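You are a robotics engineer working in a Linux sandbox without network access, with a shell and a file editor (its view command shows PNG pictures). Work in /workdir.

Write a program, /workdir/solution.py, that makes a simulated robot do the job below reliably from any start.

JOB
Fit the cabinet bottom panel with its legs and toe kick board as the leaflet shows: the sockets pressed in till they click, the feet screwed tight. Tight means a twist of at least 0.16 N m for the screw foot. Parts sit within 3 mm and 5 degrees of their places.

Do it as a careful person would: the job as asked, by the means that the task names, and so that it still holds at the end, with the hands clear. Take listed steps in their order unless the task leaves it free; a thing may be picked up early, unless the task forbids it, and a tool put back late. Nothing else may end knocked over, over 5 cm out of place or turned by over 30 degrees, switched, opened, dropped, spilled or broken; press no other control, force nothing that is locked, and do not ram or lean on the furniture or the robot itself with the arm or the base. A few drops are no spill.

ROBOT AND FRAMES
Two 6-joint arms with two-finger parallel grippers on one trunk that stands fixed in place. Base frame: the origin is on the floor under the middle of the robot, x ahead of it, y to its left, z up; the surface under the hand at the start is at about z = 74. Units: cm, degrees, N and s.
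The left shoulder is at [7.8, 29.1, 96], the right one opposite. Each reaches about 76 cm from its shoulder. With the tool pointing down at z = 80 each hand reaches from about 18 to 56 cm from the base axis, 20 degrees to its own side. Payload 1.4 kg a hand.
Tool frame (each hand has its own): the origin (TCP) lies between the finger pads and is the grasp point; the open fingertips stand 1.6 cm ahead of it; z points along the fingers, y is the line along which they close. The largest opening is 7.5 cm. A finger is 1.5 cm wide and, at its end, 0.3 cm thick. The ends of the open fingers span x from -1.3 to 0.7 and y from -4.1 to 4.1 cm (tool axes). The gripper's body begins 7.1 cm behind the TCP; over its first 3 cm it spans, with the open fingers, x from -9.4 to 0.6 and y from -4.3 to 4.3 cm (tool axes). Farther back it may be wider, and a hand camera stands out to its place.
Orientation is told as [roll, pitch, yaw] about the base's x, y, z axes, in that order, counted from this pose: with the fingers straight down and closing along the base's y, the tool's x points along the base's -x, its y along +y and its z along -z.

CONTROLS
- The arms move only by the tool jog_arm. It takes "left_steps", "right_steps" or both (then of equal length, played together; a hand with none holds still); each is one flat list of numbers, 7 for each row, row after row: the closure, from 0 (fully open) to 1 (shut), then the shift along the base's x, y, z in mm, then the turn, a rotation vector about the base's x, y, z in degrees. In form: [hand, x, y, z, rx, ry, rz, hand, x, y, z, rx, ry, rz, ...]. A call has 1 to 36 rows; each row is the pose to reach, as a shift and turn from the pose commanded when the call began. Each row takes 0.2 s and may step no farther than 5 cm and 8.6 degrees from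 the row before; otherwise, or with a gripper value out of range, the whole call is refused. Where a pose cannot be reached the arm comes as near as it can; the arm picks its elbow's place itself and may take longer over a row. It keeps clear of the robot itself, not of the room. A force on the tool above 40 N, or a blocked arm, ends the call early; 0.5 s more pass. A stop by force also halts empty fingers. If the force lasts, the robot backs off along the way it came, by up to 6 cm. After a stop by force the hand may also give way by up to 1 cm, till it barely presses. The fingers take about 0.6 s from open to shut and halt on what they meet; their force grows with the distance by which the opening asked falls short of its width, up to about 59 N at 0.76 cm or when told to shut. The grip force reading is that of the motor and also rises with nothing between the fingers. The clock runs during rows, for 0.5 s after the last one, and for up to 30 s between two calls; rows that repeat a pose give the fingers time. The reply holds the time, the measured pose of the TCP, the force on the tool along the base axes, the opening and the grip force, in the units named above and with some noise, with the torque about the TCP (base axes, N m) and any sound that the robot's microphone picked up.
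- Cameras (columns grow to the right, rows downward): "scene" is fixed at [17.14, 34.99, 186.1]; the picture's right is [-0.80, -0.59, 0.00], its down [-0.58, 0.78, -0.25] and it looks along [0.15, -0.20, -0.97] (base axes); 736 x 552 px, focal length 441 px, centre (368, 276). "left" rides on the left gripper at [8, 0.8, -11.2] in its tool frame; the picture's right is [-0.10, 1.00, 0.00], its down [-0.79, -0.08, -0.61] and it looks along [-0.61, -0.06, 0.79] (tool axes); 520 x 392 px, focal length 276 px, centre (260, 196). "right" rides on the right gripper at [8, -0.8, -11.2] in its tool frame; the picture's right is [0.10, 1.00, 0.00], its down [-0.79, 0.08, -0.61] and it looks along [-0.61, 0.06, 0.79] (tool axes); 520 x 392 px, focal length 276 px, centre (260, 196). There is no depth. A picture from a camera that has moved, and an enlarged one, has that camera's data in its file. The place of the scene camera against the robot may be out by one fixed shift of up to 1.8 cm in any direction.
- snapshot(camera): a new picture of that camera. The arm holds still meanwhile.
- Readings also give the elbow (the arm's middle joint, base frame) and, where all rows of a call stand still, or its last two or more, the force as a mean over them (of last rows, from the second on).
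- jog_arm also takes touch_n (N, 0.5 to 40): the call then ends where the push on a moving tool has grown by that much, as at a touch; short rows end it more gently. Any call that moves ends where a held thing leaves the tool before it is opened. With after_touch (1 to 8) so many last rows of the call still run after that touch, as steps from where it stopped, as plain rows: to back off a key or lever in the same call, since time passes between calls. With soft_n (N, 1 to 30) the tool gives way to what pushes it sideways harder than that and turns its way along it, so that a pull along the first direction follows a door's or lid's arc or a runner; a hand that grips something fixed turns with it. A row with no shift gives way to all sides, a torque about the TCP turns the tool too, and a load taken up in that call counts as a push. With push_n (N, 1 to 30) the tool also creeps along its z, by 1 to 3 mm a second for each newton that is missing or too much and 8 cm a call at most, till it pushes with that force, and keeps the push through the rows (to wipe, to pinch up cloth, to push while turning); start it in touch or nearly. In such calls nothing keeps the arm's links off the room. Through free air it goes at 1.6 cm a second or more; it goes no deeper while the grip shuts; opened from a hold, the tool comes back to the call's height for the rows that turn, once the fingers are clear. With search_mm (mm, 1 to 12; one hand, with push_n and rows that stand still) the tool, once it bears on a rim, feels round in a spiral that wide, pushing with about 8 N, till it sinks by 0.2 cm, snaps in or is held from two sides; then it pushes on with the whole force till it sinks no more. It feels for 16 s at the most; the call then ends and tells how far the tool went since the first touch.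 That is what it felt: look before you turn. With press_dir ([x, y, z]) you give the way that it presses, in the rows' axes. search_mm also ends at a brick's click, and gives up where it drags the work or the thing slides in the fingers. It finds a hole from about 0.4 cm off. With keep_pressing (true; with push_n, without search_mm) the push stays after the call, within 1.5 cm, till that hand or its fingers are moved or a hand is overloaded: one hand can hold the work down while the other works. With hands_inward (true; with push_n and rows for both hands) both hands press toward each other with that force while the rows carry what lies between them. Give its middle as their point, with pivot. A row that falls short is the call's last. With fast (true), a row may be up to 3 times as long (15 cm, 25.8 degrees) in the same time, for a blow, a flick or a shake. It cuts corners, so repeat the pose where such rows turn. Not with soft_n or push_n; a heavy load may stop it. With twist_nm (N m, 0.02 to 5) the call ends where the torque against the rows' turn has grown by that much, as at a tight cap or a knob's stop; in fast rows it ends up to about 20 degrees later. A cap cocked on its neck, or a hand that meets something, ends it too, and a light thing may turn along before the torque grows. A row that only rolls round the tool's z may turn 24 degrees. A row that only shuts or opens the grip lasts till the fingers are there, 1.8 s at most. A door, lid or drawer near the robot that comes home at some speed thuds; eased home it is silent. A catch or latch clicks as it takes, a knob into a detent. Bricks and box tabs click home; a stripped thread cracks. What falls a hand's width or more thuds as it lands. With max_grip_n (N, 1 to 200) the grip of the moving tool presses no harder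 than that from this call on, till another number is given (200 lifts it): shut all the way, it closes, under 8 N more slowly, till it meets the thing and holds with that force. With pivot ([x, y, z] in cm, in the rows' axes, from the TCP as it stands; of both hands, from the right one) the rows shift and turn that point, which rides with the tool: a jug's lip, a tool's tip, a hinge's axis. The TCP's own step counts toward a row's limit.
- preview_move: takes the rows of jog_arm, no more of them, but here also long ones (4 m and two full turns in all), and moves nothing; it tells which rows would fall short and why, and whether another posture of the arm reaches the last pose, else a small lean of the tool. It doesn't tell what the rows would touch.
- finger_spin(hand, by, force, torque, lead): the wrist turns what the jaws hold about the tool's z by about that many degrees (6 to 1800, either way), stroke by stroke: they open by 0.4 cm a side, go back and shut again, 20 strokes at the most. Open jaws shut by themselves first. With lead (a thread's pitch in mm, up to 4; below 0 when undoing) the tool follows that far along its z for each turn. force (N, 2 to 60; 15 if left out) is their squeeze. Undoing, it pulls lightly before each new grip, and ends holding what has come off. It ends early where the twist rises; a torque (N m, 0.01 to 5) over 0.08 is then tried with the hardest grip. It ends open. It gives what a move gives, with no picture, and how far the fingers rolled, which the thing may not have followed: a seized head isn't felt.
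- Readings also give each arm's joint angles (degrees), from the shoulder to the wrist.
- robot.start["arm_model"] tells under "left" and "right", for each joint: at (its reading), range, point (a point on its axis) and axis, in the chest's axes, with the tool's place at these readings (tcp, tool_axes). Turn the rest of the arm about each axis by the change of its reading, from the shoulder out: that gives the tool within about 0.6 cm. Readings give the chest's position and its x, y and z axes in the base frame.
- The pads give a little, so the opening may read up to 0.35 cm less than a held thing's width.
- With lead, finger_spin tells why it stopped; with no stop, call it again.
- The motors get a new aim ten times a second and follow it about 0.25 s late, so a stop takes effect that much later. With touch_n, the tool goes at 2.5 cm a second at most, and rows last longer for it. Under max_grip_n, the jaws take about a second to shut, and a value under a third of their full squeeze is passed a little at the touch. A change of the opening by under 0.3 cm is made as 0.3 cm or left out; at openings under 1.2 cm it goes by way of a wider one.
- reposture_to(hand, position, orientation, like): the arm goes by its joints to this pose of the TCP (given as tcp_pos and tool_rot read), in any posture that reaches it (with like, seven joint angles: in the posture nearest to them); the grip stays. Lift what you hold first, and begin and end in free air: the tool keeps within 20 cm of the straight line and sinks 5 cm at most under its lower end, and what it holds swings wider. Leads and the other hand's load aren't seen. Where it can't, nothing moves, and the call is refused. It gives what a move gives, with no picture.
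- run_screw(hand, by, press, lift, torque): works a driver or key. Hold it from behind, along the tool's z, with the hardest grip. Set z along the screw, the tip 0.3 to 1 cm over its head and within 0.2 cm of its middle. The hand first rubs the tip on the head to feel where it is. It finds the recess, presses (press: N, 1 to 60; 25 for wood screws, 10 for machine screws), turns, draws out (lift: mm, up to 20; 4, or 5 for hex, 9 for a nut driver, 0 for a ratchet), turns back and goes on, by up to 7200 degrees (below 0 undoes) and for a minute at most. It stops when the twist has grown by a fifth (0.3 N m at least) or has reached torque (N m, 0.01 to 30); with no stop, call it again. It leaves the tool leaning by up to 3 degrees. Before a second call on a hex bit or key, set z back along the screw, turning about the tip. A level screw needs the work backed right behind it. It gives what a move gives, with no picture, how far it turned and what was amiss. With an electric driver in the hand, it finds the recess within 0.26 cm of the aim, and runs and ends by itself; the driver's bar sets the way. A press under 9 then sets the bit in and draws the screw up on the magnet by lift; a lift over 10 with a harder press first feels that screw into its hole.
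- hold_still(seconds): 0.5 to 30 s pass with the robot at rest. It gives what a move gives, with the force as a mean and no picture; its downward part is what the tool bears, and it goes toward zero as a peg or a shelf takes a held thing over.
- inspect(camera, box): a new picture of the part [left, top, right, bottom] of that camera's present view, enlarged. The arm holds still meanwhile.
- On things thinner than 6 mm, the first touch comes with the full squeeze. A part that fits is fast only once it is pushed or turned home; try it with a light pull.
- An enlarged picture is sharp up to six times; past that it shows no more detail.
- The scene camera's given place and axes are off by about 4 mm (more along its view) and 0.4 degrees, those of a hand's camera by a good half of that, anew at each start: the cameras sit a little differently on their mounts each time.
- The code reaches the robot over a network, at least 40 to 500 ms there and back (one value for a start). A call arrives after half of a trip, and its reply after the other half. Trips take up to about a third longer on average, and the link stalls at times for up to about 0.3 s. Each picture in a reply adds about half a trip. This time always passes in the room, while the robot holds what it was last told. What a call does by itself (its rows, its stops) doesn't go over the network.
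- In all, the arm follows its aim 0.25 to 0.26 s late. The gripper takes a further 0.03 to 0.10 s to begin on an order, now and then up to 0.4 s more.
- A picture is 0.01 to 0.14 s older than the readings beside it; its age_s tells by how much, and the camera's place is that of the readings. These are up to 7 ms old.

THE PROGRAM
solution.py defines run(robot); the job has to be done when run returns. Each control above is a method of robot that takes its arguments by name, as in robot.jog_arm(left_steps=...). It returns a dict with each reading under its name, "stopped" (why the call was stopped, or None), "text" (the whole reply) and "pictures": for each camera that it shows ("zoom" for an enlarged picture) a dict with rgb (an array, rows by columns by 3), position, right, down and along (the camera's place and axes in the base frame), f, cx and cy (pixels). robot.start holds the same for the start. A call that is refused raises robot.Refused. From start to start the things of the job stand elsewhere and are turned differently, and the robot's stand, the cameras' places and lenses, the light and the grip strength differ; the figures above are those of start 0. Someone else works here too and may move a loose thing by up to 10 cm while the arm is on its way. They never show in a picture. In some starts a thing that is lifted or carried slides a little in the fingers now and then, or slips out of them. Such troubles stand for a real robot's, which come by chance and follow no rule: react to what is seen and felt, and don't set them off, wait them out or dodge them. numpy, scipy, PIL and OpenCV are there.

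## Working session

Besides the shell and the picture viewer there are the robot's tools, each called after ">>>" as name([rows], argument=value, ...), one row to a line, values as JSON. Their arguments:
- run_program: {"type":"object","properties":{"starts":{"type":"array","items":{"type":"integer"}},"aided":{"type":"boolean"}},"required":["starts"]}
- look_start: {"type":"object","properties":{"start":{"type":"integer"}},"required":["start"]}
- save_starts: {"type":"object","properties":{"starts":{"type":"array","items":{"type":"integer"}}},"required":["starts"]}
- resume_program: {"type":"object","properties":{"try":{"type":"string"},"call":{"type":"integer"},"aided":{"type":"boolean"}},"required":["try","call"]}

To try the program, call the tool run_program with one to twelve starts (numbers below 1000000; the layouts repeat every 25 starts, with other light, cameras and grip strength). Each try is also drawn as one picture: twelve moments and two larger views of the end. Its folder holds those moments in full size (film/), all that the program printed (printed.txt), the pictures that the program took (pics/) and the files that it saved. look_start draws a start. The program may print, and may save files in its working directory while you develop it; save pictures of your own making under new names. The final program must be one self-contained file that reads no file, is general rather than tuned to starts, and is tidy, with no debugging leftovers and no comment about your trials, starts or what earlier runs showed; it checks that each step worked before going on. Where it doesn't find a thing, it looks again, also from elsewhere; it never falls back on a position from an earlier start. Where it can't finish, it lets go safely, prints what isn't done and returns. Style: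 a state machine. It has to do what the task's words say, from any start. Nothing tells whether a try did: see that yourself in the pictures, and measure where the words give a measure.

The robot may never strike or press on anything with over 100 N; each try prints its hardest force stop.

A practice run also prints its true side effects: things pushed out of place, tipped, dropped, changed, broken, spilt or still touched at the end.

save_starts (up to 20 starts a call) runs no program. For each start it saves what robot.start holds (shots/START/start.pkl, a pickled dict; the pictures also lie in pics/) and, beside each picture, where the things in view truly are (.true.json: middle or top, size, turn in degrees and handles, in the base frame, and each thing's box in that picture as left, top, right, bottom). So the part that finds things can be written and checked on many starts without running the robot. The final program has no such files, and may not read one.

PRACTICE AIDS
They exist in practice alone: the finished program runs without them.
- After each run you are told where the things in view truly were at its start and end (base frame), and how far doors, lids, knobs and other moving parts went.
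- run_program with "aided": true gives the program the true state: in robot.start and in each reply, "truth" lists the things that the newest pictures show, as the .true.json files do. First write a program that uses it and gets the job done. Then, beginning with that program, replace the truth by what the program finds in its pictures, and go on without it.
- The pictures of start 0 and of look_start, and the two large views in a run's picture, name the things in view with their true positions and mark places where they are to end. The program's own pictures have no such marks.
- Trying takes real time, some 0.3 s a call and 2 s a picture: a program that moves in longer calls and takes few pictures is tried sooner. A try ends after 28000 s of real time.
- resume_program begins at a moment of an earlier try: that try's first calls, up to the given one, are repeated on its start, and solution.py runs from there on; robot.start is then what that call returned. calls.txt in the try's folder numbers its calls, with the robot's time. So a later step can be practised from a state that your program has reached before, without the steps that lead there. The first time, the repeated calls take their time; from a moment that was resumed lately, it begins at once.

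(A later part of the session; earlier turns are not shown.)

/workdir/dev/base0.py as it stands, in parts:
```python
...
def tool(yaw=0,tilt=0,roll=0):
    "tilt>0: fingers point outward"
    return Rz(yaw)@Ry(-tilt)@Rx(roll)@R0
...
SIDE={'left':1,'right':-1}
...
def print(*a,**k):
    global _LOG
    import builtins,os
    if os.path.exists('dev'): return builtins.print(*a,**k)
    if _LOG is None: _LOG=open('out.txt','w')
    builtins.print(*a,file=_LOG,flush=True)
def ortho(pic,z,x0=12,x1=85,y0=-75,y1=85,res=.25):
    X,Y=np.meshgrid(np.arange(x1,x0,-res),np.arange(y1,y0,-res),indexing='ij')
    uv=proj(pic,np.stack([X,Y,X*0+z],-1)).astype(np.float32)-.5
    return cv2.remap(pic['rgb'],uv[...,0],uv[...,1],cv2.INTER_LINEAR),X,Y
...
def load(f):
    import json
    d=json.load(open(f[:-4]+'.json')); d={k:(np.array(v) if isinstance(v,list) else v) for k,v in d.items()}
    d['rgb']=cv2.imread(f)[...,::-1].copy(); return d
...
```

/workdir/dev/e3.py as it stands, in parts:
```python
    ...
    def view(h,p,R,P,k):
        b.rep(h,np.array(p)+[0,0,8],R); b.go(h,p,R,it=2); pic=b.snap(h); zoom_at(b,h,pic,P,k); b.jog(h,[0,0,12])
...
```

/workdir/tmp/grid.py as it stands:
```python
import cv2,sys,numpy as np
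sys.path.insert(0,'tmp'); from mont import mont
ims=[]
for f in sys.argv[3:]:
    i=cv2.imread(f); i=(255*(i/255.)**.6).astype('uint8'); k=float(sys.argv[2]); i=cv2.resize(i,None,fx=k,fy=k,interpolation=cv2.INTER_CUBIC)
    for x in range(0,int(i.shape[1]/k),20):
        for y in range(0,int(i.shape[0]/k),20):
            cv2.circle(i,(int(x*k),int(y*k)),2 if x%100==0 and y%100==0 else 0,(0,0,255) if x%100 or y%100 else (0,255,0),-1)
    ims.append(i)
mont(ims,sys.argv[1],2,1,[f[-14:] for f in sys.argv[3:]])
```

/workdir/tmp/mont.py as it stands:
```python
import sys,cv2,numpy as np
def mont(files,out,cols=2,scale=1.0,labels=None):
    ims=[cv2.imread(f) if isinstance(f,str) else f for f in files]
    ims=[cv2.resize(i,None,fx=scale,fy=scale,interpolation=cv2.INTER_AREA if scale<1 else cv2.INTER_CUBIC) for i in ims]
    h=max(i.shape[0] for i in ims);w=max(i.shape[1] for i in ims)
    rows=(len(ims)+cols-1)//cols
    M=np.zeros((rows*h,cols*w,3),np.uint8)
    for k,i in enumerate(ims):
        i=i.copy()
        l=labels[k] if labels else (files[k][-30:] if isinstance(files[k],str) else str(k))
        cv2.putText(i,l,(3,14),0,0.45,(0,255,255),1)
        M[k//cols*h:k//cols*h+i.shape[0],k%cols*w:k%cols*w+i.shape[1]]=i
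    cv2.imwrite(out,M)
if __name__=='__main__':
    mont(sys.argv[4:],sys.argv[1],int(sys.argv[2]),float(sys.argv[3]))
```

>>> run_program(starts=[0], aided=true)

```text
start 0: the program ran to its end; ended at 54 s after 44 calls; force stops 0; side effects: none; picture: runs/011_start0/film.png
truly, at the start (base frame, cm): plinth leg middle [61.2, -25.3, 75.5], turned -103.0 degrees; plinth leg middle [44.9, -40.9, 77.8], turned -90.0 degrees; plinth leg middle [49.2, -25.9, 77.8], turned 164.0 degrees; plinth leg middle [58.3, -17.6, 77.8], turned -141.0 degrees; kick clip middle [25.0, 14.8, 74.8], turned 0.0 degrees; kick clip middle [29.9, 39.4, 74.8], turned 22.0 degrees; toe kick board middle [41.9, -31.5, 79.4], turned 2.0 degrees; leg socket middle [60.9, 40.9, 75.8], turned 59.0 degrees; screw foot middle [22.8, -8.8, 75.6], turned 156.0 degrees; leg socket middle [39.5, 54.9, 75.8], turned -149.0 degrees; screw foot middle [23.4, -17.0, 75.6], turned 172.0 degrees; leg socket middle [60.1, 50.1, 75.8], turned -74.0 degrees; screw foot middle [57.4, 13.9, 75.6], turned 21.0 degrees; leg socket middle [50.0, 32.7, 76.6], turned -90.0 degrees; screw foot middle [36.1, -20.2, 75.8], turned -90.0 degrees; cabinet bottom panel middle [39.9, 10.0, 74.9], turned -90.0 degrees
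truly, at the end (base frame, cm): plinth leg middle [61.2, -25.3, 75.5], turned -103.0 degrees; plinth leg middle [44.9, -40.9, 77.8], turned -90.0 degrees; plinth leg middle [49.2, -25.9, 77.8], turned 164.0 degrees; plinth leg middle [58.3, -17.6, 77.8], turned -141.0 degrees; kick clip middle [25.0, 14.8, 74.8], turned 0.0 degrees; kick clip middle [29.9, 39.4, 74.8], turned 22.0 degrees; toe kick board middle [41.9, -31.5, 79.4], turned 2.0 degrees; leg socket middle [60.9, 40.9, 75.8], turned 59.0 degrees; screw foot middle [22.8, -8.8, 75.6], turned 156.0 degrees; leg socket middle [39.5, 54.9, 75.8], turned -149.0 degrees; screw foot middle [23.4, -17.0, 75.6], turned 172.0 degrees; leg socket middle [60.1, 50.1, 75.8], turned -74.0 degrees; screw foot middle [57.4, 13.9, 75.6], turned 21.0 degrees; screw foot middle [36.1, -20.2, 75.8], turned -90.0 degrees; leg holder middle [40.0, -16.2, 74.9], turned -90.0 degrees; cabinet bottom panel middle [39.9, 10.0, 74.9], turned -90.0 degrees
```

```bash
cd /workdir && ls runs/011_start0/pics/*.png | tr '\n' ' '; cat runs/011_start0/out.txt | cut -c1-200; Z=($(ls runs/011_start0/pics/*_zoom.png)); L=($(ls runs/011_start0/pics/*_left.png)); python tmp/grid.py tmp/m1.png 1.5 ${Z[6]} ${Z[8]} ${L[1]} ${L[3]} && echo ok
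```

```text
runs/011_start0/pics/000_left.png runs/011_start0/pics/000_right.png runs/011_start0/pics/000_scene.png runs/011_start0/pics/003_scene.png runs/011_start0/pics/006_left.png runs/011_start0/pics/007_zoom.png runs/011_start0/pics/010_left.png runs/011_start0/pics/011_zoom.png runs/011_start0/pics/013_left.png runs/011_start0/pics/015_zoom.png runs/011_start0/pics/022_right.png runs/011_start0/pics/023_zoom.png runs/011_start0/pics/026_right.png runs/011_start0/pics/027_zoom.png runs/011_start0/pics/029_right.png runs/011_start0/pics/031_zoom.png runs/011_start0/pics/041_left.png runs/011_start0/pics/042_zoom.png runs/011_start0/pics/043_scene.png runs/011_start0/pics/044_zoom.png runs/011_start0/pics/048_left.png runs/011_start0/pics/049_zoom.png runs/011_start0/pics/051_scene.png runs/011_start0/pics/052_zoom.png 58.21369226626965
left 7.5
left 4.5
left 1.5
44.24964575706694
right 7.5
right 4.5
right 1.5
33  t 45.4 p [37.91, -9.99, 87.84] [-0.3, 0.5, 0.0] F [-1.9, -0.6, 0.5] [0.18, 0.29, 0.07] T [0.01, 0.03, -0.05] g 7.47 0.1 stop None {'arm_model': {'left': {'at': [27.65, 11.09, 0.0, 81.77, 87.2, 89.
40  t 51.3 p [38.02, -9.99, 87.99] [0.2, -0.3, 89.9] F [0.2, 0.8, 0.0] [0.18, 0.29, 0.07] T [-0.02, 0.0, 0.01] g 7.47 0.0 stop None {'arm_model': {'left': {'at': [27.65, 11.09, 0.0, 81.77, 87.2, 89.73
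ok
```

View /workdir/tmp/m1.png

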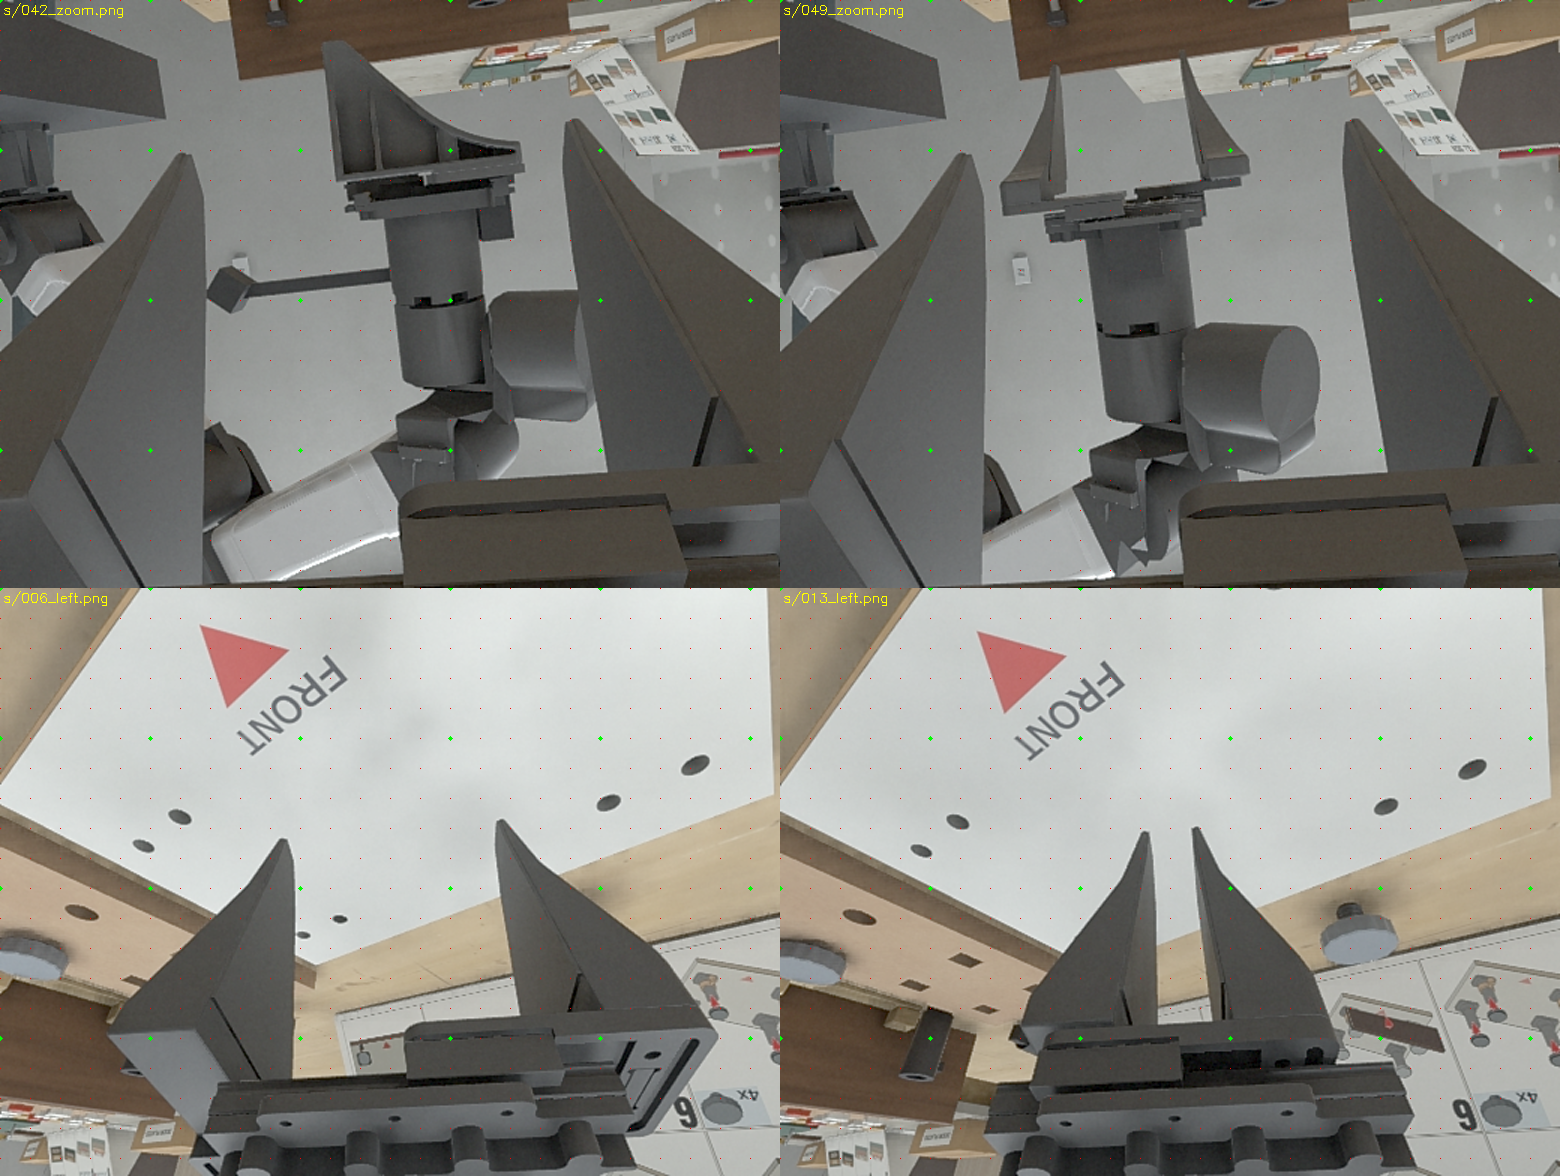

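```bash
cd /workdir && python - <<'EOF'
exec(open('dev/base0.py').read())
def toolpts(f,p,R,pts,axis,val,off):
    pic=load(f); out=[]
    for (u,v),k in zip(pts,val):
        uv=(np.array([u,v])-off)/1.5
        d=pic['along']+((uv[0]-pic['cx'])*pic['right']+(uv[1]-pic['cy'])*pic['down'])/pic['f']
        o=R.T@(pic['position']-p); d=R.T@d
        out.append(o+d*(k-o[axis])/d[axis])
    return np.array(out)
pts=[(323,43),(345,43),(375,75),(400,102),(440,125),(480,137),(520,143),(523,170),(336,180),(207,290),(233,266),(252,290),(235,312),(388,275),(385,220),(480,220),(400,380),(487,380),(490,295),(585,293),(585,420),(513,238),(350,212)]
val=[3.9,3.9,3.9,4,4,5,6,6,6]+[0]*14
P=toolpts('runs/011_start0/pics/042_zoom.png',np.array([37.91,-9.99,87.84]),tool(0),pts,1,val,np.array([0,0]))
P0=P[0]-[.7,3.9,1.6]; print(P0); print(P-[P0[0],0,P0[2]])
pts=[(1055,66),(1183,58),(1045,110),(1036,140),(1020,168),(1002,190),(1003,212),(1065,195),(1205,110),(1245,150),(1250,180),(1046,225),(1203,215)]
val=[-.3,-.3,-1,-2,-4,-9,-9,-4,-1,-9,-9,-8,-8]
print(toolpts('runs/011_start0/pics/049_zoom.png',np.array([38.02,-9.99,87.99]),tool(90),pts,0,val,np.array([780,0])))
# own camera: rays through finger corners
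pic=load('runs/011_start0/pics/006_left.png')
A=np.array([-.61,-.06,.79]);Rr=np.array([-.1,1,0]);D=np.array([-.79,-.08,-.61]);C=np.array([8,.8,-11.2])
for (u,v),ax,k in [((283,839),1,-3.9),((500,821),1,3.9),((107,1035),0,.5),((712,1025),0,.5),((240,915),0,.5),((545,868),0,.6),((655,955),0,.5),((294,870),1,-3.75),((294,1075),1,-3.75),((496,850),1,3.75),((520,1012),1,3.75),((404,1030),0,.5)]:
    uv=(np.array([u,v-588]))/1.5; d=A+((uv[0]-260)*Rr+(uv[1]-196)*D)/pic['f']; print(uv,C+d*(k-C[ax])/d[ax])
EOF
```

```text
[ 0.64 -0.    2.17]
[[  0.7    3.9    1.6 ]
 [ -0.53   3.9    1.47]
 [ -2.04   3.9   -0.46]
 [ -3.29   4.    -2.09]
 [ -5.39   4.    -3.57]
 [ -7.44   5.    -4.52]
 [ -9.41   6.    -5.1 ]
 [ -9.45   6.    -6.53]
 [  0.47   6.    -6.14]
 [  9.82   0.   -12.05]
 [  8.03   0.   -10.69]
 [  6.98   0.   -12.29]
 [  8.19   0.   -13.58]
 [ -1.57   0.   -12.08]
 [ -1.69   0.    -8.68]
 [ -7.48   0.    -9.2 ]
 [ -1.72   0.   -18.66]
 [ -7.07   0.   -19.08]
 [ -7.7    0.   -13.84]
 [-13.44   0.   -14.2 ]
 [-12.83   0.   -22.02]
 [ -9.38   0.   -10.47]
 [  0.42   0.    -7.99]]
[[-0.3   4.9   3.61]
 [-0.3  -2.9   3.31]
 [-1.    5.64  0.92]
 [-2.    6.16 -0.91]
 [-4.    6.8  -2.58]
 [-9.    6.65 -3.88]
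 [-9.    6.71 -4.98]
 [-4.    4.4  -4.33]
 [-1.   -3.94 -0.01]
 [-9.   -5.53 -3.03]
 [-9.   -5.65 -4.51]
 [-8.    4.82 -5.84]
 [-8.   -3.22 -6.04]]
[188.67 167.33] [ 0.4  -3.9   1.73]
[333.33 155.33] [0.59 3.9  1.33]
[ 71.33 298.  ] [ 0.5  -6.16 -6.12]
[474.67 291.33] [ 0.5   6.19 -6.68]
[160. 218.] [ 0.5  -4.25 -2.47]
[363.33 186.67] [ 0.6   4.58 -1.54]
[436.67 244.67] [ 0.5   6.02 -4.91]
[196. 188.] [-0.86 -3.75  1.48]
[196.   324.67] [-5.2  -3.75 -4.22]
[330.67 174.67] [-0.37  3.75  1.  ]
[346.67 282.67] [-3.46  3.75 -3.5 ]
[269.33 294.67] [ 0.5   0.34 -6.41]
```

```bash
cd /workdir && python - <<'EOF'
exec(open('dev/base0.py').read())
import glob
for run in ['006_start0','006_start1','006_start6']:
  for h in SIDE:
    out=[]
    for f in sorted(glob.glob(f'runs/{run}/pics/*_{h}.png'))[1:12]:
        im=load(f)['rgb'].astype(float)+1
        a=np.log(im[...,0]/im[...,1]);b=np.log(im[...,2]/im[...,1]);L=im.mean(-1)
        wood=(b<-.22)&(a>.08)&(a<.24)&(L>60); wh=(b>-.15)&(L>120)
        out.append('%3d/%3d/%3d/%3d'%(np.median(L[wood]),np.median(L[wh]) if wh.any() else 0,L[340:380,200:400].mean(),L.mean()))
    print(run,h,' '.join(out))
EOF
python - <<'EOF'
import os; os.chdir('/workdir')
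exec(open('dev/base0.py').read())
import sys; sys.path.insert(0,'tmp'); from mont import mont
ims=[]
for s in range(20):
    d=pickle.load(open(f'shots/{s}/start.pkl','rb')); p=d['pictures']['scene']; p={k:(np.array(v) if isinstance(v,list) else v) for k,v in p.items()}
    ims.append(ortho(p,74,10,105,-75,85,.42)[0][...,::-1].copy())
mont(ims,'tmp/m1.png',4,1)
EOF
```

```text
006_start0 left 149/203/ 37/119 143/206/ 35/124 146/182/ 40/109 124/194/ 36/115 146/216/ 38/139 140/210/ 37/124 136/199/ 38/130 139/203/ 32/108 134/201/ 36/122 130/189/ 34/125 134/211/ 39/120
006_start0 right 119/171/ 37/101 107/153/ 34/101 125/171/ 39/110 121/157/ 39/101  98/165/ 31/ 94 119/173/ 38/108 102/162/ 35/103 109/167/ 28/ 95 120/176/ 35/110  95/152/ 27/ 92 119/167/ 31/ 98
006_start1 left 136/188/ 38/111 139/197/ 38/115 151/198/ 46/115 112/204/ 43/121 141/206/ 39/133 137/201/ 41/119 137/195/ 36/115 143/208/ 40/130 134/196/ 39/118 140/204/ 40/124 139/200/ 42/127
006_start1 right 131/192/ 48/127 142/198/ 50/125 139/192/ 50/118 121/189/ 43/105 127/187/ 45/118 128/200/ 49/126 131/208/ 44/117 136/204/ 47/126 117/197/ 41/112 124/180/ 38/101 133/172/ 46/105
006_start6 left 113/164/ 33/ 94 118/167/ 34/102 113/161/ 36/ 89 105/167/ 35/ 98 117/174/ 34/110 124/180/ 38/111 115/169/ 30/ 95 120/182/ 34/111 126/193/ 40/116 123/181/ 36/112 126/164/ 38/101
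006_start6 right 114/162/ 34/104 103/160/ 34/ 94 121/171/ 34/ 96 120/180/ 35/108 109/162/ 32/ 96 116/178/ 37/103 120/173/ 33/100 117/168/ 33/100 115/167/ 34/103 113/165/ 30/ 98 110/169/ 33/102
```

View /workdir/tmp/m1.png

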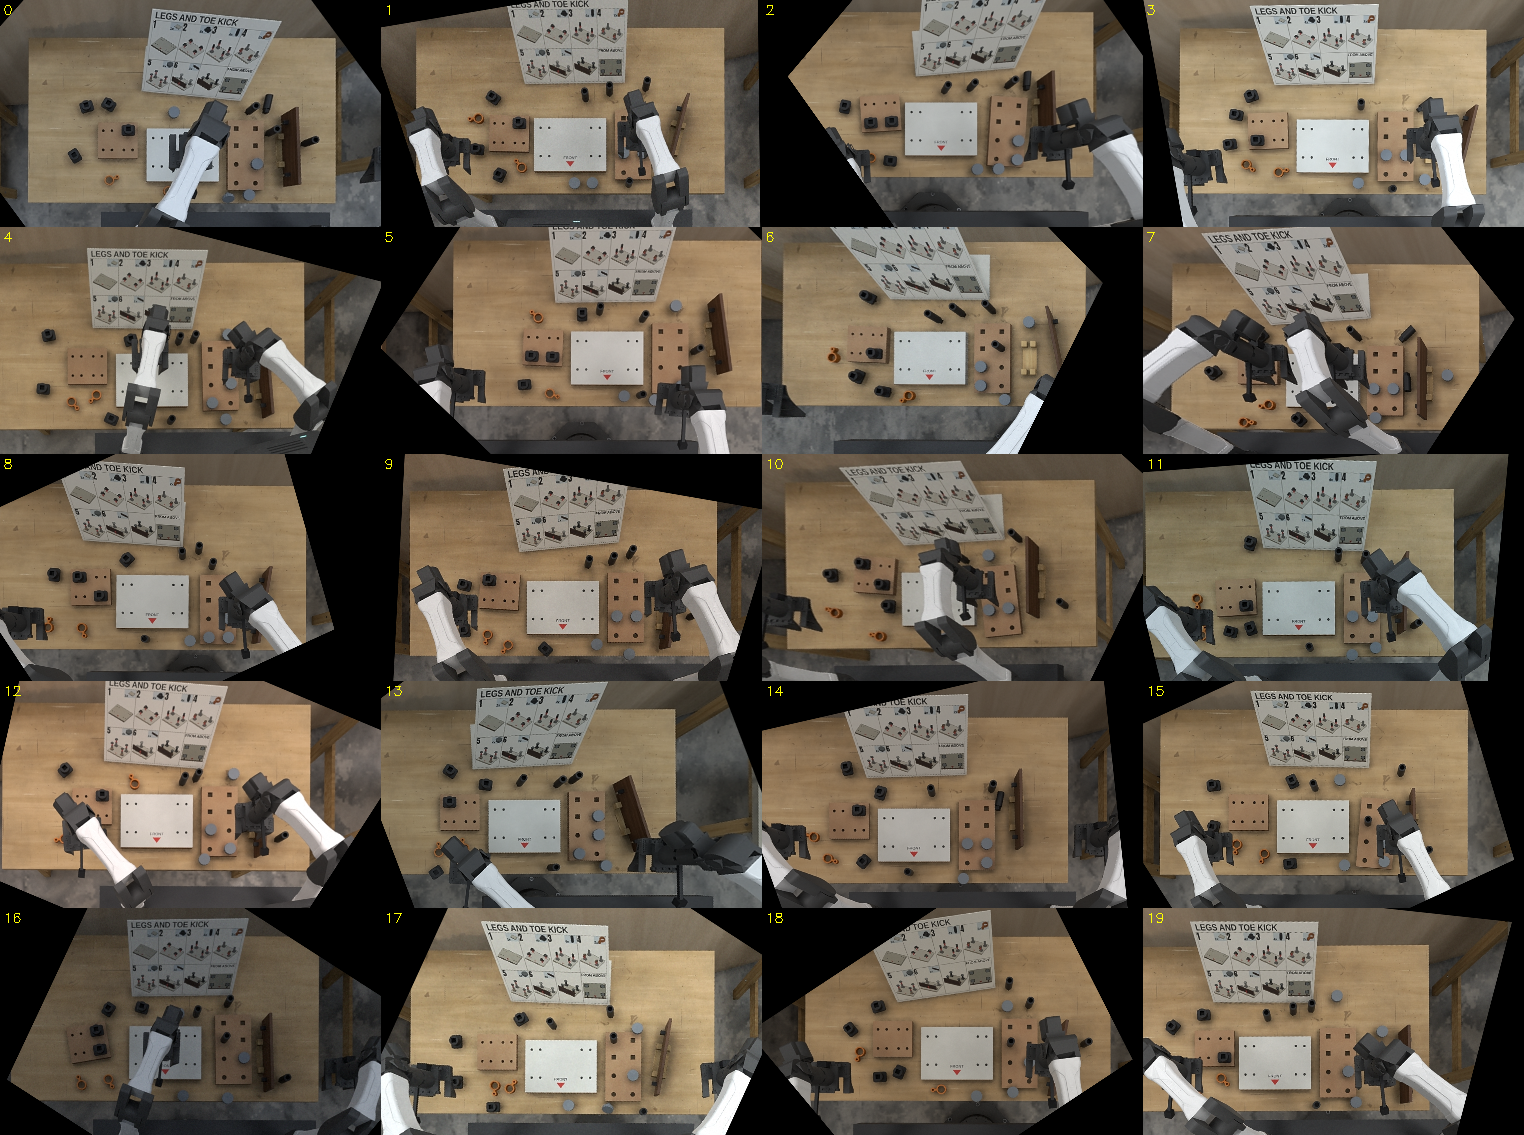

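```bash
mkdir -p /workdir/src && cd /workdir/src && cat > 00_head.py <<'EOF'
"""Fits the cabinet bottom panel with its sockets, legs, clips, feet and toe kick board.

Units: cm, degrees, N.  Poses are 4 x 4 matrices in the base frame.
"""
import itertools
from collections import namedtuple

import cv2
import numpy as np
from scipy.ndimage import map_coordinates
from scipy.optimize import least_squares
from scipy.spatial import ConvexHull
from scipy.spatial.transform import Rotation

TABLE_Z = 74.0
PANEL_Z = TABLE_Z + 1.8
UP = np.array([0.0, 0.0, 1.0])
EOF
cat > 10_geometry.py <<'EOF'


# ---------------------------------------------------------------- geometry

def rot(vector):
    """Rotation matrices from rotation vectors."""
    vector = np.asarray(vector, float)
    return Rotation.from_rotvec(vector.reshape(-1, 3), degrees=True).as_matrix().reshape(vector.shape + (3,))


def rot_about(axis, angle):
    return rot(np.asarray(angle, float)[..., None] * np.eye(3)['xyz'.index(axis)])


def rotvec(matrix):
    return Rotation.from_matrix(matrix).as_rotvec(degrees=True)


def pose(place=(0, 0, 0), axes=np.eye(3)):
    place, axes = np.asarray(place, float), np.asarray(axes, float)
    out = np.zeros(np.broadcast_shapes(place.shape[:-1], axes.shape[:-2]) + (4, 4))
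    out[..., :3, :3], out[..., :3, 3], out[..., 3, 3] = axes, place, 1
    return out


def turn(axis, angle):
    return pose(axes=rot_about(axis, angle))


def inv(frame):
    return np.linalg.inv(frame)


def apply(frame, points):
    """Points of a frame (or of each of several frames) in the outer frame."""
    points = np.asarray(points, float)
    if frame.ndim == 2:
        return points @ frame[:3, :3].T + frame[:3, 3]
    return points @ frame[..., :3, :3].swapaxes(-1, -2) + frame[..., None, :3, 3]


def shifted(frame, shift):
    return pose(shift) @ frame


def nudged(frame, step):
    """A pose shifted by step[:3] and turned about its own origin by step[3:]."""
    return pose(frame[:3, 3] + step[:3], rot(step[3:]) @ frame[:3, :3])


def step_between(start, end):
    return np.r_[end[:3, 3] - start[:3, 3], rotvec(end[:3, :3] @ start[:3, :3].T)]


def unit(vector):
    return vector / (np.linalg.norm(vector, axis=-1, keepdims=True) + 1e-12)


def norm(vector):
    return np.linalg.norm(vector, axis=-1)


def yaw_of(frame):
    return np.degrees(np.arctan2(frame[1, 0], frame[0, 0]))


def lean_of(frame):
    return np.degrees(np.arccos(np.clip(frame[2, 2], -1, 1)))


def wrapped(angle, period=360):
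    return (angle + period / 2) % period - period / 2


def ramp(value, zero, one):
    return np.clip((value - zero) / (one - zero), 0, 1)
EOF
cat > 20_shapes.py <<'EOF'


# ---------------------------------------------------------------- shapes

def circle(radius, x=0.0, y=0.0, sides=32):
    angle = (np.arange(sides) + 0.5) * 2 * np.pi / sides
    return np.c_[np.cos(angle), np.sin(angle)] * radius / np.cos(np.pi / sides) ** 0.5 + [x, y]


def rectangle(length, width, x=0.0, y=0.0, corner=0.0):
    signs = np.array([[1, 1], [-1, 1], [-1, -1], [1, -1]])
    middles = signs * [length / 2 - corner, width / 2 - corner] + [x, y]
    return np.repeat(middles, 5, 0) + circle(corner, sides=20) if corner else middles


class Solid:
    """A convex outline drawn out from z = low to high, maybe tapered or with holes."""

    def __init__(self, outline, low, high, top=None, holes=()):
        top = outline if top is None else top
        self.low = np.c_[outline, np.full(len(outline), low)]
        self.high = np.c_[top, np.full(len(top), high)]
        self.corners = np.r_[self.low, self.high]
        self.sides = unit(np.cross(np.roll(self.low, -1, 0) - self.low, self.high - self.low))
        self.normals = np.r_[self.sides, [UP, -UP]]
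        self.offsets = np.r_[(self.sides * self.low).sum(1), high, -low]
        self.holes = holes

    def edges(self):
        """Start, end and the normals of the two faces of every edge."""
        ups = np.tile(UP, (len(self.low), 1))
        yield self.low, np.roll(self.low, -1, 0), -ups, self.sides
        yield self.high, np.roll(self.high, -1, 0), ups, self.sides
        yield self.low, self.high, np.roll(self.sides, 1, 0), self.sides
        for hole in self.holes:
            ups = np.tile(UP, (len(hole.low), 1))
            for rim, face, own in ((hole.high, ups, self.high), (hole.low, -ups, self.low)):
                if abs(rim[0, 2] - own[0, 2]) < 1e-3:
                    yield rim, np.roll(rim, -1, 0), face, -hole.sides

    def span(self, eye, rays):
        """Where rays from the eye enter and leave the solid."""
        slope = rays @ self.normals.T
        at = (self.offsets - self.normals @ eye) / np.where(abs(slope) < 1e-9, 1e-9, slope)
        return np.where(slope < 0, at, 0).max(1), np.where(slope >= 0, at, 1e6).min(1)

    def thickness(self, eye, rays, reach):
        """How much material the rays pass within their reach."""
        enter, leave = self.span(eye, rays)
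        leave = np.minimum(leave, reach)
        total = np.maximum(leave - enter, 0)
        for hole in self.holes:
            start, end = hole.span(eye, rays)
            total -= np.maximum(np.minimum(end, leave) - np.maximum(start, enter), 0)
        return total


class Shape:
    """Solids of one colour, with sample points along their edges."""

    def __init__(self, colour, solids, spacing=0.25):
        self.colour, self.solids = colour, solids
        self.corners = np.concatenate([solid.corners for solid in solids])
        self.middle = (self.corners.min(0) + self.corners.max(0)) / 2
        self.size = np.ptp(self.corners, axis=0)
        start, end, first, second = map(np.concatenate, zip(*(e for solid in solids for e in solid.edges())))
        count = np.maximum(np.round(norm(end - start) / spacing), 1).astype(int)
        edge = np.repeat(np.arange(len(count)), count)
        share = np.concatenate([(np.arange(n) + 0.5) / n for n in count])
        self.points = start[edge] + share[:, None] * (end - start)[edge]
        self.tangents = unit(end - start)[edge]
        self.first, self.second = first[edge], second[edge]
        self.creased = (self.first * self.second).sum(1) < 0.6

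    def blocks(self, eye, points, reach):
        rays = unit(points - eye)
        return sum(solid.thickness(eye, rays, reach) for solid in self.solids) > 0.008

    def seen_from(self, eye):
        """Visible edge points, their outward directions, and which of them lie on the outline."""
        rays = unit(self.points - eye)
        first, second = (self.first * rays).sum(1) < 0, (self.second * rays).sum(1) < 0
        keep = np.flatnonzero((first != second) | (first & second & self.creased))
        keep = keep[~self.blocks(eye, self.points[keep], norm(self.points[keep] - eye) - 0.03)]
        points = self.points[keep]
        outward = unit(np.cross(self.tangents[keep], rays[keep]))
        outward *= np.sign((outward * (self.first + self.second)[keep]).sum(1))[:, None]
        return points, outward, ~self.blocks(eye, points + 0.1 * outward, 1e6)

    def resting(self, axes, place):
        """The pose with these axes, its middle over place and its lowest point at place's height."""
        frame = pose(axes=axes)
        corners = apply(frame, self.corners)
        return shifted(frame, np.asarray(place) - np.r_[apply(frame, self.middle)[:2], corners[:, 2].min()])
EOF
cat > 25_parts.py <<'EOF'


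FRONT_X, REAR_X, LEG_Y, PEG_PITCH = -4.8, 7.0, 10.5, 1.8
EOF
cat > 30_vision.py <<'EOF'


# ---------------------------------------------------------------- pictures

Fit = namedtuple('Fit', 'frame information support cover score')


class View:
    """One picture, the pose of its camera, and the colour that white has in it."""

    def __init__(self, picture, white=None, correction=np.eye(4)):
        axes = np.array([picture['right'], picture['down'], picture['along']], float).T
        self.frame = correction @ pose(picture['position'], Rotation.from_matrix(axes).as_matrix())
        self.focal, self.centre = picture['f'], np.array([picture['cx'], picture['cy']], float)
        self.rgb = np.asarray(picture['rgb'], np.float32)
        self.white = white
        self.hidden = np.zeros(self.rgb.shape[:2], np.uint8)
        self._colours = {}

    @property
    def eye(self):
        return self.frame[:3, 3]

    def project(self, points):
        local = (np.asarray(points, float) - self.eye) @ self.frame[:3, :3]
        return self.centre + self.focal * local[..., :2] / np.maximum(local[..., 2:], 0.5)

    def lift(self, pixels, height):
        """Where the rays through these pixels pass a height."""
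        flat = (np.asarray(pixels, float) - self.centre) / self.focal
        rays = flat @ self.frame[:3, :2].T + self.frame[:3, 2]
        return self.eye + rays * (height - self.eye[2]) / np.minimum(rays[..., 2:], -1e-3)

    def pixels_per_cm(self, point):
        return self.focal / max((point - self.eye) @ self.frame[:3, 2], 1.0)

    def shows(self, points, border=0):
        pixels = self.project(points)
        return ((pixels > border) & (pixels < np.array(self.hidden.shape[::-1]) - border)).all(-1)

    def colour(self, name):
        """For each pixel, how much it looks like the named material."""
        if name not in self._colours:
            smooth = (cv2.GaussianBlur(self.rgb, (0, 0), 0.8) + 3) / (self.white + 3)
            red, green, blue = np.log(smooth).transpose(2, 0, 1)
            self._colours[name] = COLOURS[name](smooth.mean(-1), red - green, blue - green).astype(np.float32)
        return self._colours[name]

    def polygon(self, points, origin=(0, 0)):
        return cv2.convexHull(np.clip((self.project(points) - origin - 0.5) * 16, -1e6, 1e6).astype(np.int32))

    def paint(self, mask, shape, frame, origin=(0, 0)):
        """Marks what the shape covers in a mask whose corner lies at origin."""
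        for solid in shape.solids:
            layer = cv2.fillConvexPoly(np.zeros_like(mask), self.polygon(apply(frame, solid.corners), origin), 1, shift=4)
            for hole in solid.holes:
                if hole.low[0, 2] <= solid.low[0, 2]:
                    near, far = (cv2.fillConvexPoly(np.zeros_like(mask), self.polygon(apply(frame, rim), origin), 1, shift=4)
                                 for rim in (hole.high, hole.low))
                    layer[near & far > 0] = 0
            mask |= layer
        return mask

    def mask(self, things, grow=2):
        """The pixels that the robot or one of these (shape, pose) pairs hides."""
        mask = np.zeros_like(self.hidden)
        for shape, frame in things:
            if self.shows(apply(frame, shape.corners), -100).any():
                self.paint(mask, shape, frame)
        return cv2.dilate(mask, np.ones((2 * grow + 1,) * 2, np.uint8)) | self.hidden


COLOURS = {
    'white': lambda light, red, blue: ramp(light, 0.42, 0.6) * ramp(blue, -0.22, -0.12) * ramp(red, 0.2, 0.12),
    'black': lambda light, red, blue: ramp(light, 0.42, 0.3) * ramp(red - blue - 0.5 * ramp(light, 0.3, 0.08), 0.42, 0.22),
    'orange': lambda light, red, blue: ramp(red, 0.33, 0.48) * ramp(blue, -0.4, -0.6),
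    'grey': lambda light, red, blue: ramp(red - blue, 0.3, 0.1) * ramp(light, 0.12, 0.22) * ramp(light, 0.85, 0.7),
    'brown': lambda light, red, blue: ramp(red, 0.22, 0.32) * ramp(light, 0.45, 0.33) * ramp(blue, -0.65, -0.5),
    'pink': lambda light, red, blue: ramp(red + 0.6 * blue, 0.02, 0.09) * ramp(light, 0.25, 0.35) * ramp(red, 0.45, 0.38),
}


def sample(image, pixels):
    return map_coordinates(image, [pixels[..., 1] - 0.5, pixels[..., 0] - 0.5], order=1, mode='nearest')


def template(view, shape, frame):
    """The pixels that a shape covers, those in a band round it, and the corner of both."""
    band = max(2, round(0.25 * view.pixels_per_cm(apply(frame, shape.middle))))
    pixels = np.clip(view.project(apply(frame, shape.corners)), -400, 1100)
    origin = np.floor(pixels.min(0)).astype(int) - band - 1
    size = np.ceil(pixels.max(0)).astype(int) + band + 1 - origin
    inside = view.paint(np.zeros(size[::-1], np.uint8), shape, frame, origin)
    around = cv2.dilate(inside, cv2.getStructuringElement(cv2.MORPH_ELLIPSE, (2 * band + 1,) * 2)) - inside
    return inside.astype(np.float32), around.astype(np.float32), origin


def match(view, shape, frame, reach, hidden):
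    """Slides a shape's outline over the picture, up to reach (cm) each way: best score and shift in pixels."""
    inside, around, origin = template(view, shape, frame)
    reach = int(reach * view.pixels_per_cm(apply(frame, shape.middle)))
    size = tuple(int(n) + 2 * reach for n in inside.shape[::-1])
    cut = np.float32([[1, 0, reach - origin[0]], [0, 1, reach - origin[1]]])
    free = cv2.warpAffine((1 - hidden).astype(np.float32), cut, size, flags=cv2.INTER_NEAREST)
    colour = cv2.warpAffine(view.colour(shape.colour), cut, size, flags=cv2.INTER_NEAREST) * free
    inner, outer = (cv2.matchTemplate(colour, kernel, cv2.TM_CCORR)
                    / (0.9 * cv2.matchTemplate(free, kernel, cv2.TM_CCORR) + 0.1 * kernel.sum() + 1e-6)
                    for kernel in (inside, around))
    _, best, _, at = cv2.minMaxLoc(inner - 0.8 * outer)
    return best, np.array(at) - reach


def slid(view, shape, frame, shift):
    """The pose, moved at its height so that its picture moves by shift."""
    middle = apply(frame, shape.middle)
    return shifted(frame, view.lift(view.project(middle) + shift, middle[2]) - middle)


def find_edges(view, shape, frame, reach, hidden):
    """Pairs the shape's visible edge points with the steps in the picture near them."""
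    points, outward, outline = shape.seen_from(apply(inv(frame), view.eye))
    pixels = view.project(apply(frame, points))
    normals = unit(view.project(apply(frame, points + 0.01 * outward)) - pixels)
    usable = view.shows(apply(frame, points), 3) & (sample(hidden, pixels) == 0)
    cover = usable[outline].mean() if outline.any() else 0.0
    points, outline, pixels, normals = points[usable], outline[usable], pixels[usable], normals[usable]
    steps = np.arange(-reach - 2, reach + 2.1, 0.5)
    line = pixels[:, None] + steps[:, None] * normals[:, None]
    along = 0.7 * normals[:, None, ::-1] * [1, -1]
    profile = np.stack([sample(view.rgb[..., c], line + along) + sample(view.rgb[..., c], line - along)
                        for c in range(3)], -1) / 2
    slope = norm(profile[:, 5:-3] - profile[:, 3:-5]) / view.white.mean()
    own = sample(view.colour(shape.colour), line)
    before, after = own[:, :-8], own[:, 8:]
    fitting = np.where(outline[:, None], np.clip(before - after, 0, 1) + 0.15 * before, before * after)
    peak = (slope >= np.roll(slope, 1, 1)) & (slope >= np.roll(slope, -1, 1))
    peak[:, [0, -1]] = False
    merit = np.sqrt(slope) * fitting * peak * np.exp(-0.5 * (steps[4:-4] / reach) ** 2) * (sample(hidden, line[:, 4:-4]) == 0)
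    row, best = np.arange(len(points)), np.clip(merit.argmax(1), 1, merit.shape[1] - 2)
    left, mid, right = (slope[row, best + k] for k in (-1, 0, 1))
    offset = steps[4:-4][best] + 0.5 * np.clip(0.5 * (left - right) / (left - 2 * mid + right - 1e-9), -1, 1)
    weight = ramp(mid, 0.015, 0.15) * ramp(fitting[row, best], 0.05, 0.4) * (merit[row, best] > 0)
    return points, pixels + offset[:, None] * normals, normals, weight, outline, cover


def fit(view, shape, frame, spread, hidden=None, reach=0.5, axes=np.eye(3), expected=None):
    """Moves a pose till the shape's edges lie on those of the picture.

    spread: how far the pose may lie from the expected one, along and about the given axes.
    """
    hidden = view.hidden if hidden is None else hidden
    centred = pose(shape.middle)
    expected = (frame if expected is None else expected) @ centred
    both = np.kron(np.eye(2), axes)
    prior = both @ np.diag(1 / np.square(spread)) @ both.T
    scale = view.pixels_per_cm(apply(frame, shape.middle))
    reaches = np.round(np.geomspace(max(reach * scale, 3), 2, 5 if reach * scale > 5 else 3))
    for pixels in reaches:
        points, found, normals, strength, outline, cover = find_edges(view, shape, frame, pixels, hidden)
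        if strength.sum() < 6:
            return Fit(frame, np.zeros((6, 6)), 0.0, cover, 0.0)
        tolerance = 0.22 * pixels
        for _ in range(4):
            world, middle = apply(frame, points), frame @ centred
            at = view.project(world)
            miss = ((found - at) * normals).sum(1)
            local = np.c_[normals * view.focal, -(normals * (at - view.centre)).sum(1)]
            pull = local @ view.frame[:3, :3].T / ((world - view.eye) @ view.frame[:3, 2])[:, None]
            slopes = np.c_[pull, np.radians(np.cross(world - middle[:3, 3], pull))]
            weight = strength / (1 + (miss / tolerance) ** 2) / tolerance ** 2 * min(1, 60 / strength.sum())
            information = slopes.T @ (slopes * weight[:, None])
            step = np.linalg.solve(information + prior, slopes.T @ (weight * miss) - prior @ step_between(expected, middle))
            frame = nudged(middle, step) @ inv(centred)
    good = (abs(miss) < max(0.8, 0.06 * scale)) & (strength > 0.3)
    support = good[outline].mean() if outline.any() else 0.0
    return Fit(frame, information, support, cover, match(view, shape, frame, 0, hidden)[0])
EOF
cd /workdir && cat > dev/lib.py <<'EOF'
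import os,glob,json,pickle,sys,time
os.chdir('/workdir'); sys.path.insert(0,'tmp')
for _f in sorted(glob.glob('src/*.py')): exec(compile(open(_f).read(),_f,'exec'))
np.set_printoptions(precision=2,suppress=True,linewidth=170)
from mont import mont
def load(f):
    d=json.load(open(f[:-4]+'.json')); d['rgb']=cv2.imread(f)[...,::-1].copy(); return d
def guess_white(rgb):
    im=rgb.reshape(-1,3).astype(float)+1; a=np.log(im[:,0]/im[:,1]);b=np.log(im[:,2]/im[:,1])
    wood=(b<-.2)&(b>-.55)&(a>.02)&(a<.25)&(im.mean(1)>55)
    return np.percentile(im[wood],60,axis=0)/(np.exp([.18,0,-.33])*.70)
def overlay(view,items,k=2,box=None,gam=.6,hidden=None):
    im=(255*(view.rgb/255)**gam).astype('uint8')[...,::-1].copy()
    if hidden is not None: im[hidden>0,0]=160
    o=np.zeros(2)
    if box is not None:
        o=np.array(box[:2],int); im=cv2.warpAffine(im,np.float32([[1,0,-o[0]],[0,1,-o[1]]]),(int(box[2]-box[0]),int(box[3]-box[1])))
    im=cv2.resize(im,None,fx=k,fy=k,interpolation=cv2.INTER_CUBIC)
    for sh,T in items:
        P,_,ol=sh.seen_from(apply(inv(T),view.eye))
        for p,s in zip((view.project(apply(T,P))-o)*k-.5,ol):
            if abs(p).max()<5000: cv2.circle(im,tuple(int(x) for x in p*8),7,(0,0,255) if s else (0,255,0),-1,cv2.LINE_AA,3)
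    return im
def crop(view,sh,T,size=380,pad=1.25,**k):
    uv=view.project(apply(T,sh.corners)); c=(uv.min(0)+uv.max(0))/2; r=int(np.ptp(uv,axis=0).max()*pad/2)+2
    c=c.astype(int); return cv2.resize(overlay(view,[(sh,T)],size/(2*r),[c[0]-r,c[1]-r,c[0]+r,c[1]+r],**k),(size,size))
EOF
python tmp/mont.py tmp/m1.png 3 1.0 runs/008_start0/pics/{066,073,080,103,105,108}_*.png && echo ok; ls runs/008_start0/pics/*.png | xargs -n1 basename | tr '\n' ' '; cat dev/e1.py
```

```text
ok
000_left.png 000_right.png 000_scene.png 065_left.png 066_zoom.png 072_left.png 073_zoom.png 079_left.png 080_zoom.png 087_right.png 090_right.png 095_right.png 099_right.png 102_left.png 103_zoom.png 105_zoom.png 107_left.png 108_zoom.png def run(robot):
    b=Bot(robot)
    for h in SIDE: b.park(h)
    r=b.call('snapshot',camera='scene'); sc=r['pictures']['scene']; T=r['truth']
    c=panel_rough(sc); print(c)
    zoom_at(b,'scene',sc,c,3)
    for t in T:
        if 'holder' not in t['name'] and 'panel' not in t['name']: zoom_at(b,'scene',sc,t['centre'],6)
    rng=np.random.default_rng(0)
    for h in SIDE:
        s=SIDE[h]; k=0
        while k<16:
            p=c+[rng.uniform(-9,10),rng.uniform(-10,10),rng.uniform(8,18)]
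            R=tool(rng.uniform(-90,60)*s,rng.uniform(-15,40),rng.uniform(-10,10))
            if margin(h,p,R)<8: continue
            try:
                if k==0: b.rep(h,p+[0,0,3],R)
                r=b.go(h,p,R)
            except robot.Refused as e:
                print('ref',e); continue
            b.show(h,r,str((p,rpy(R))))
            b.snap(h); k+=1
        b.park(h)
    b.save()
```

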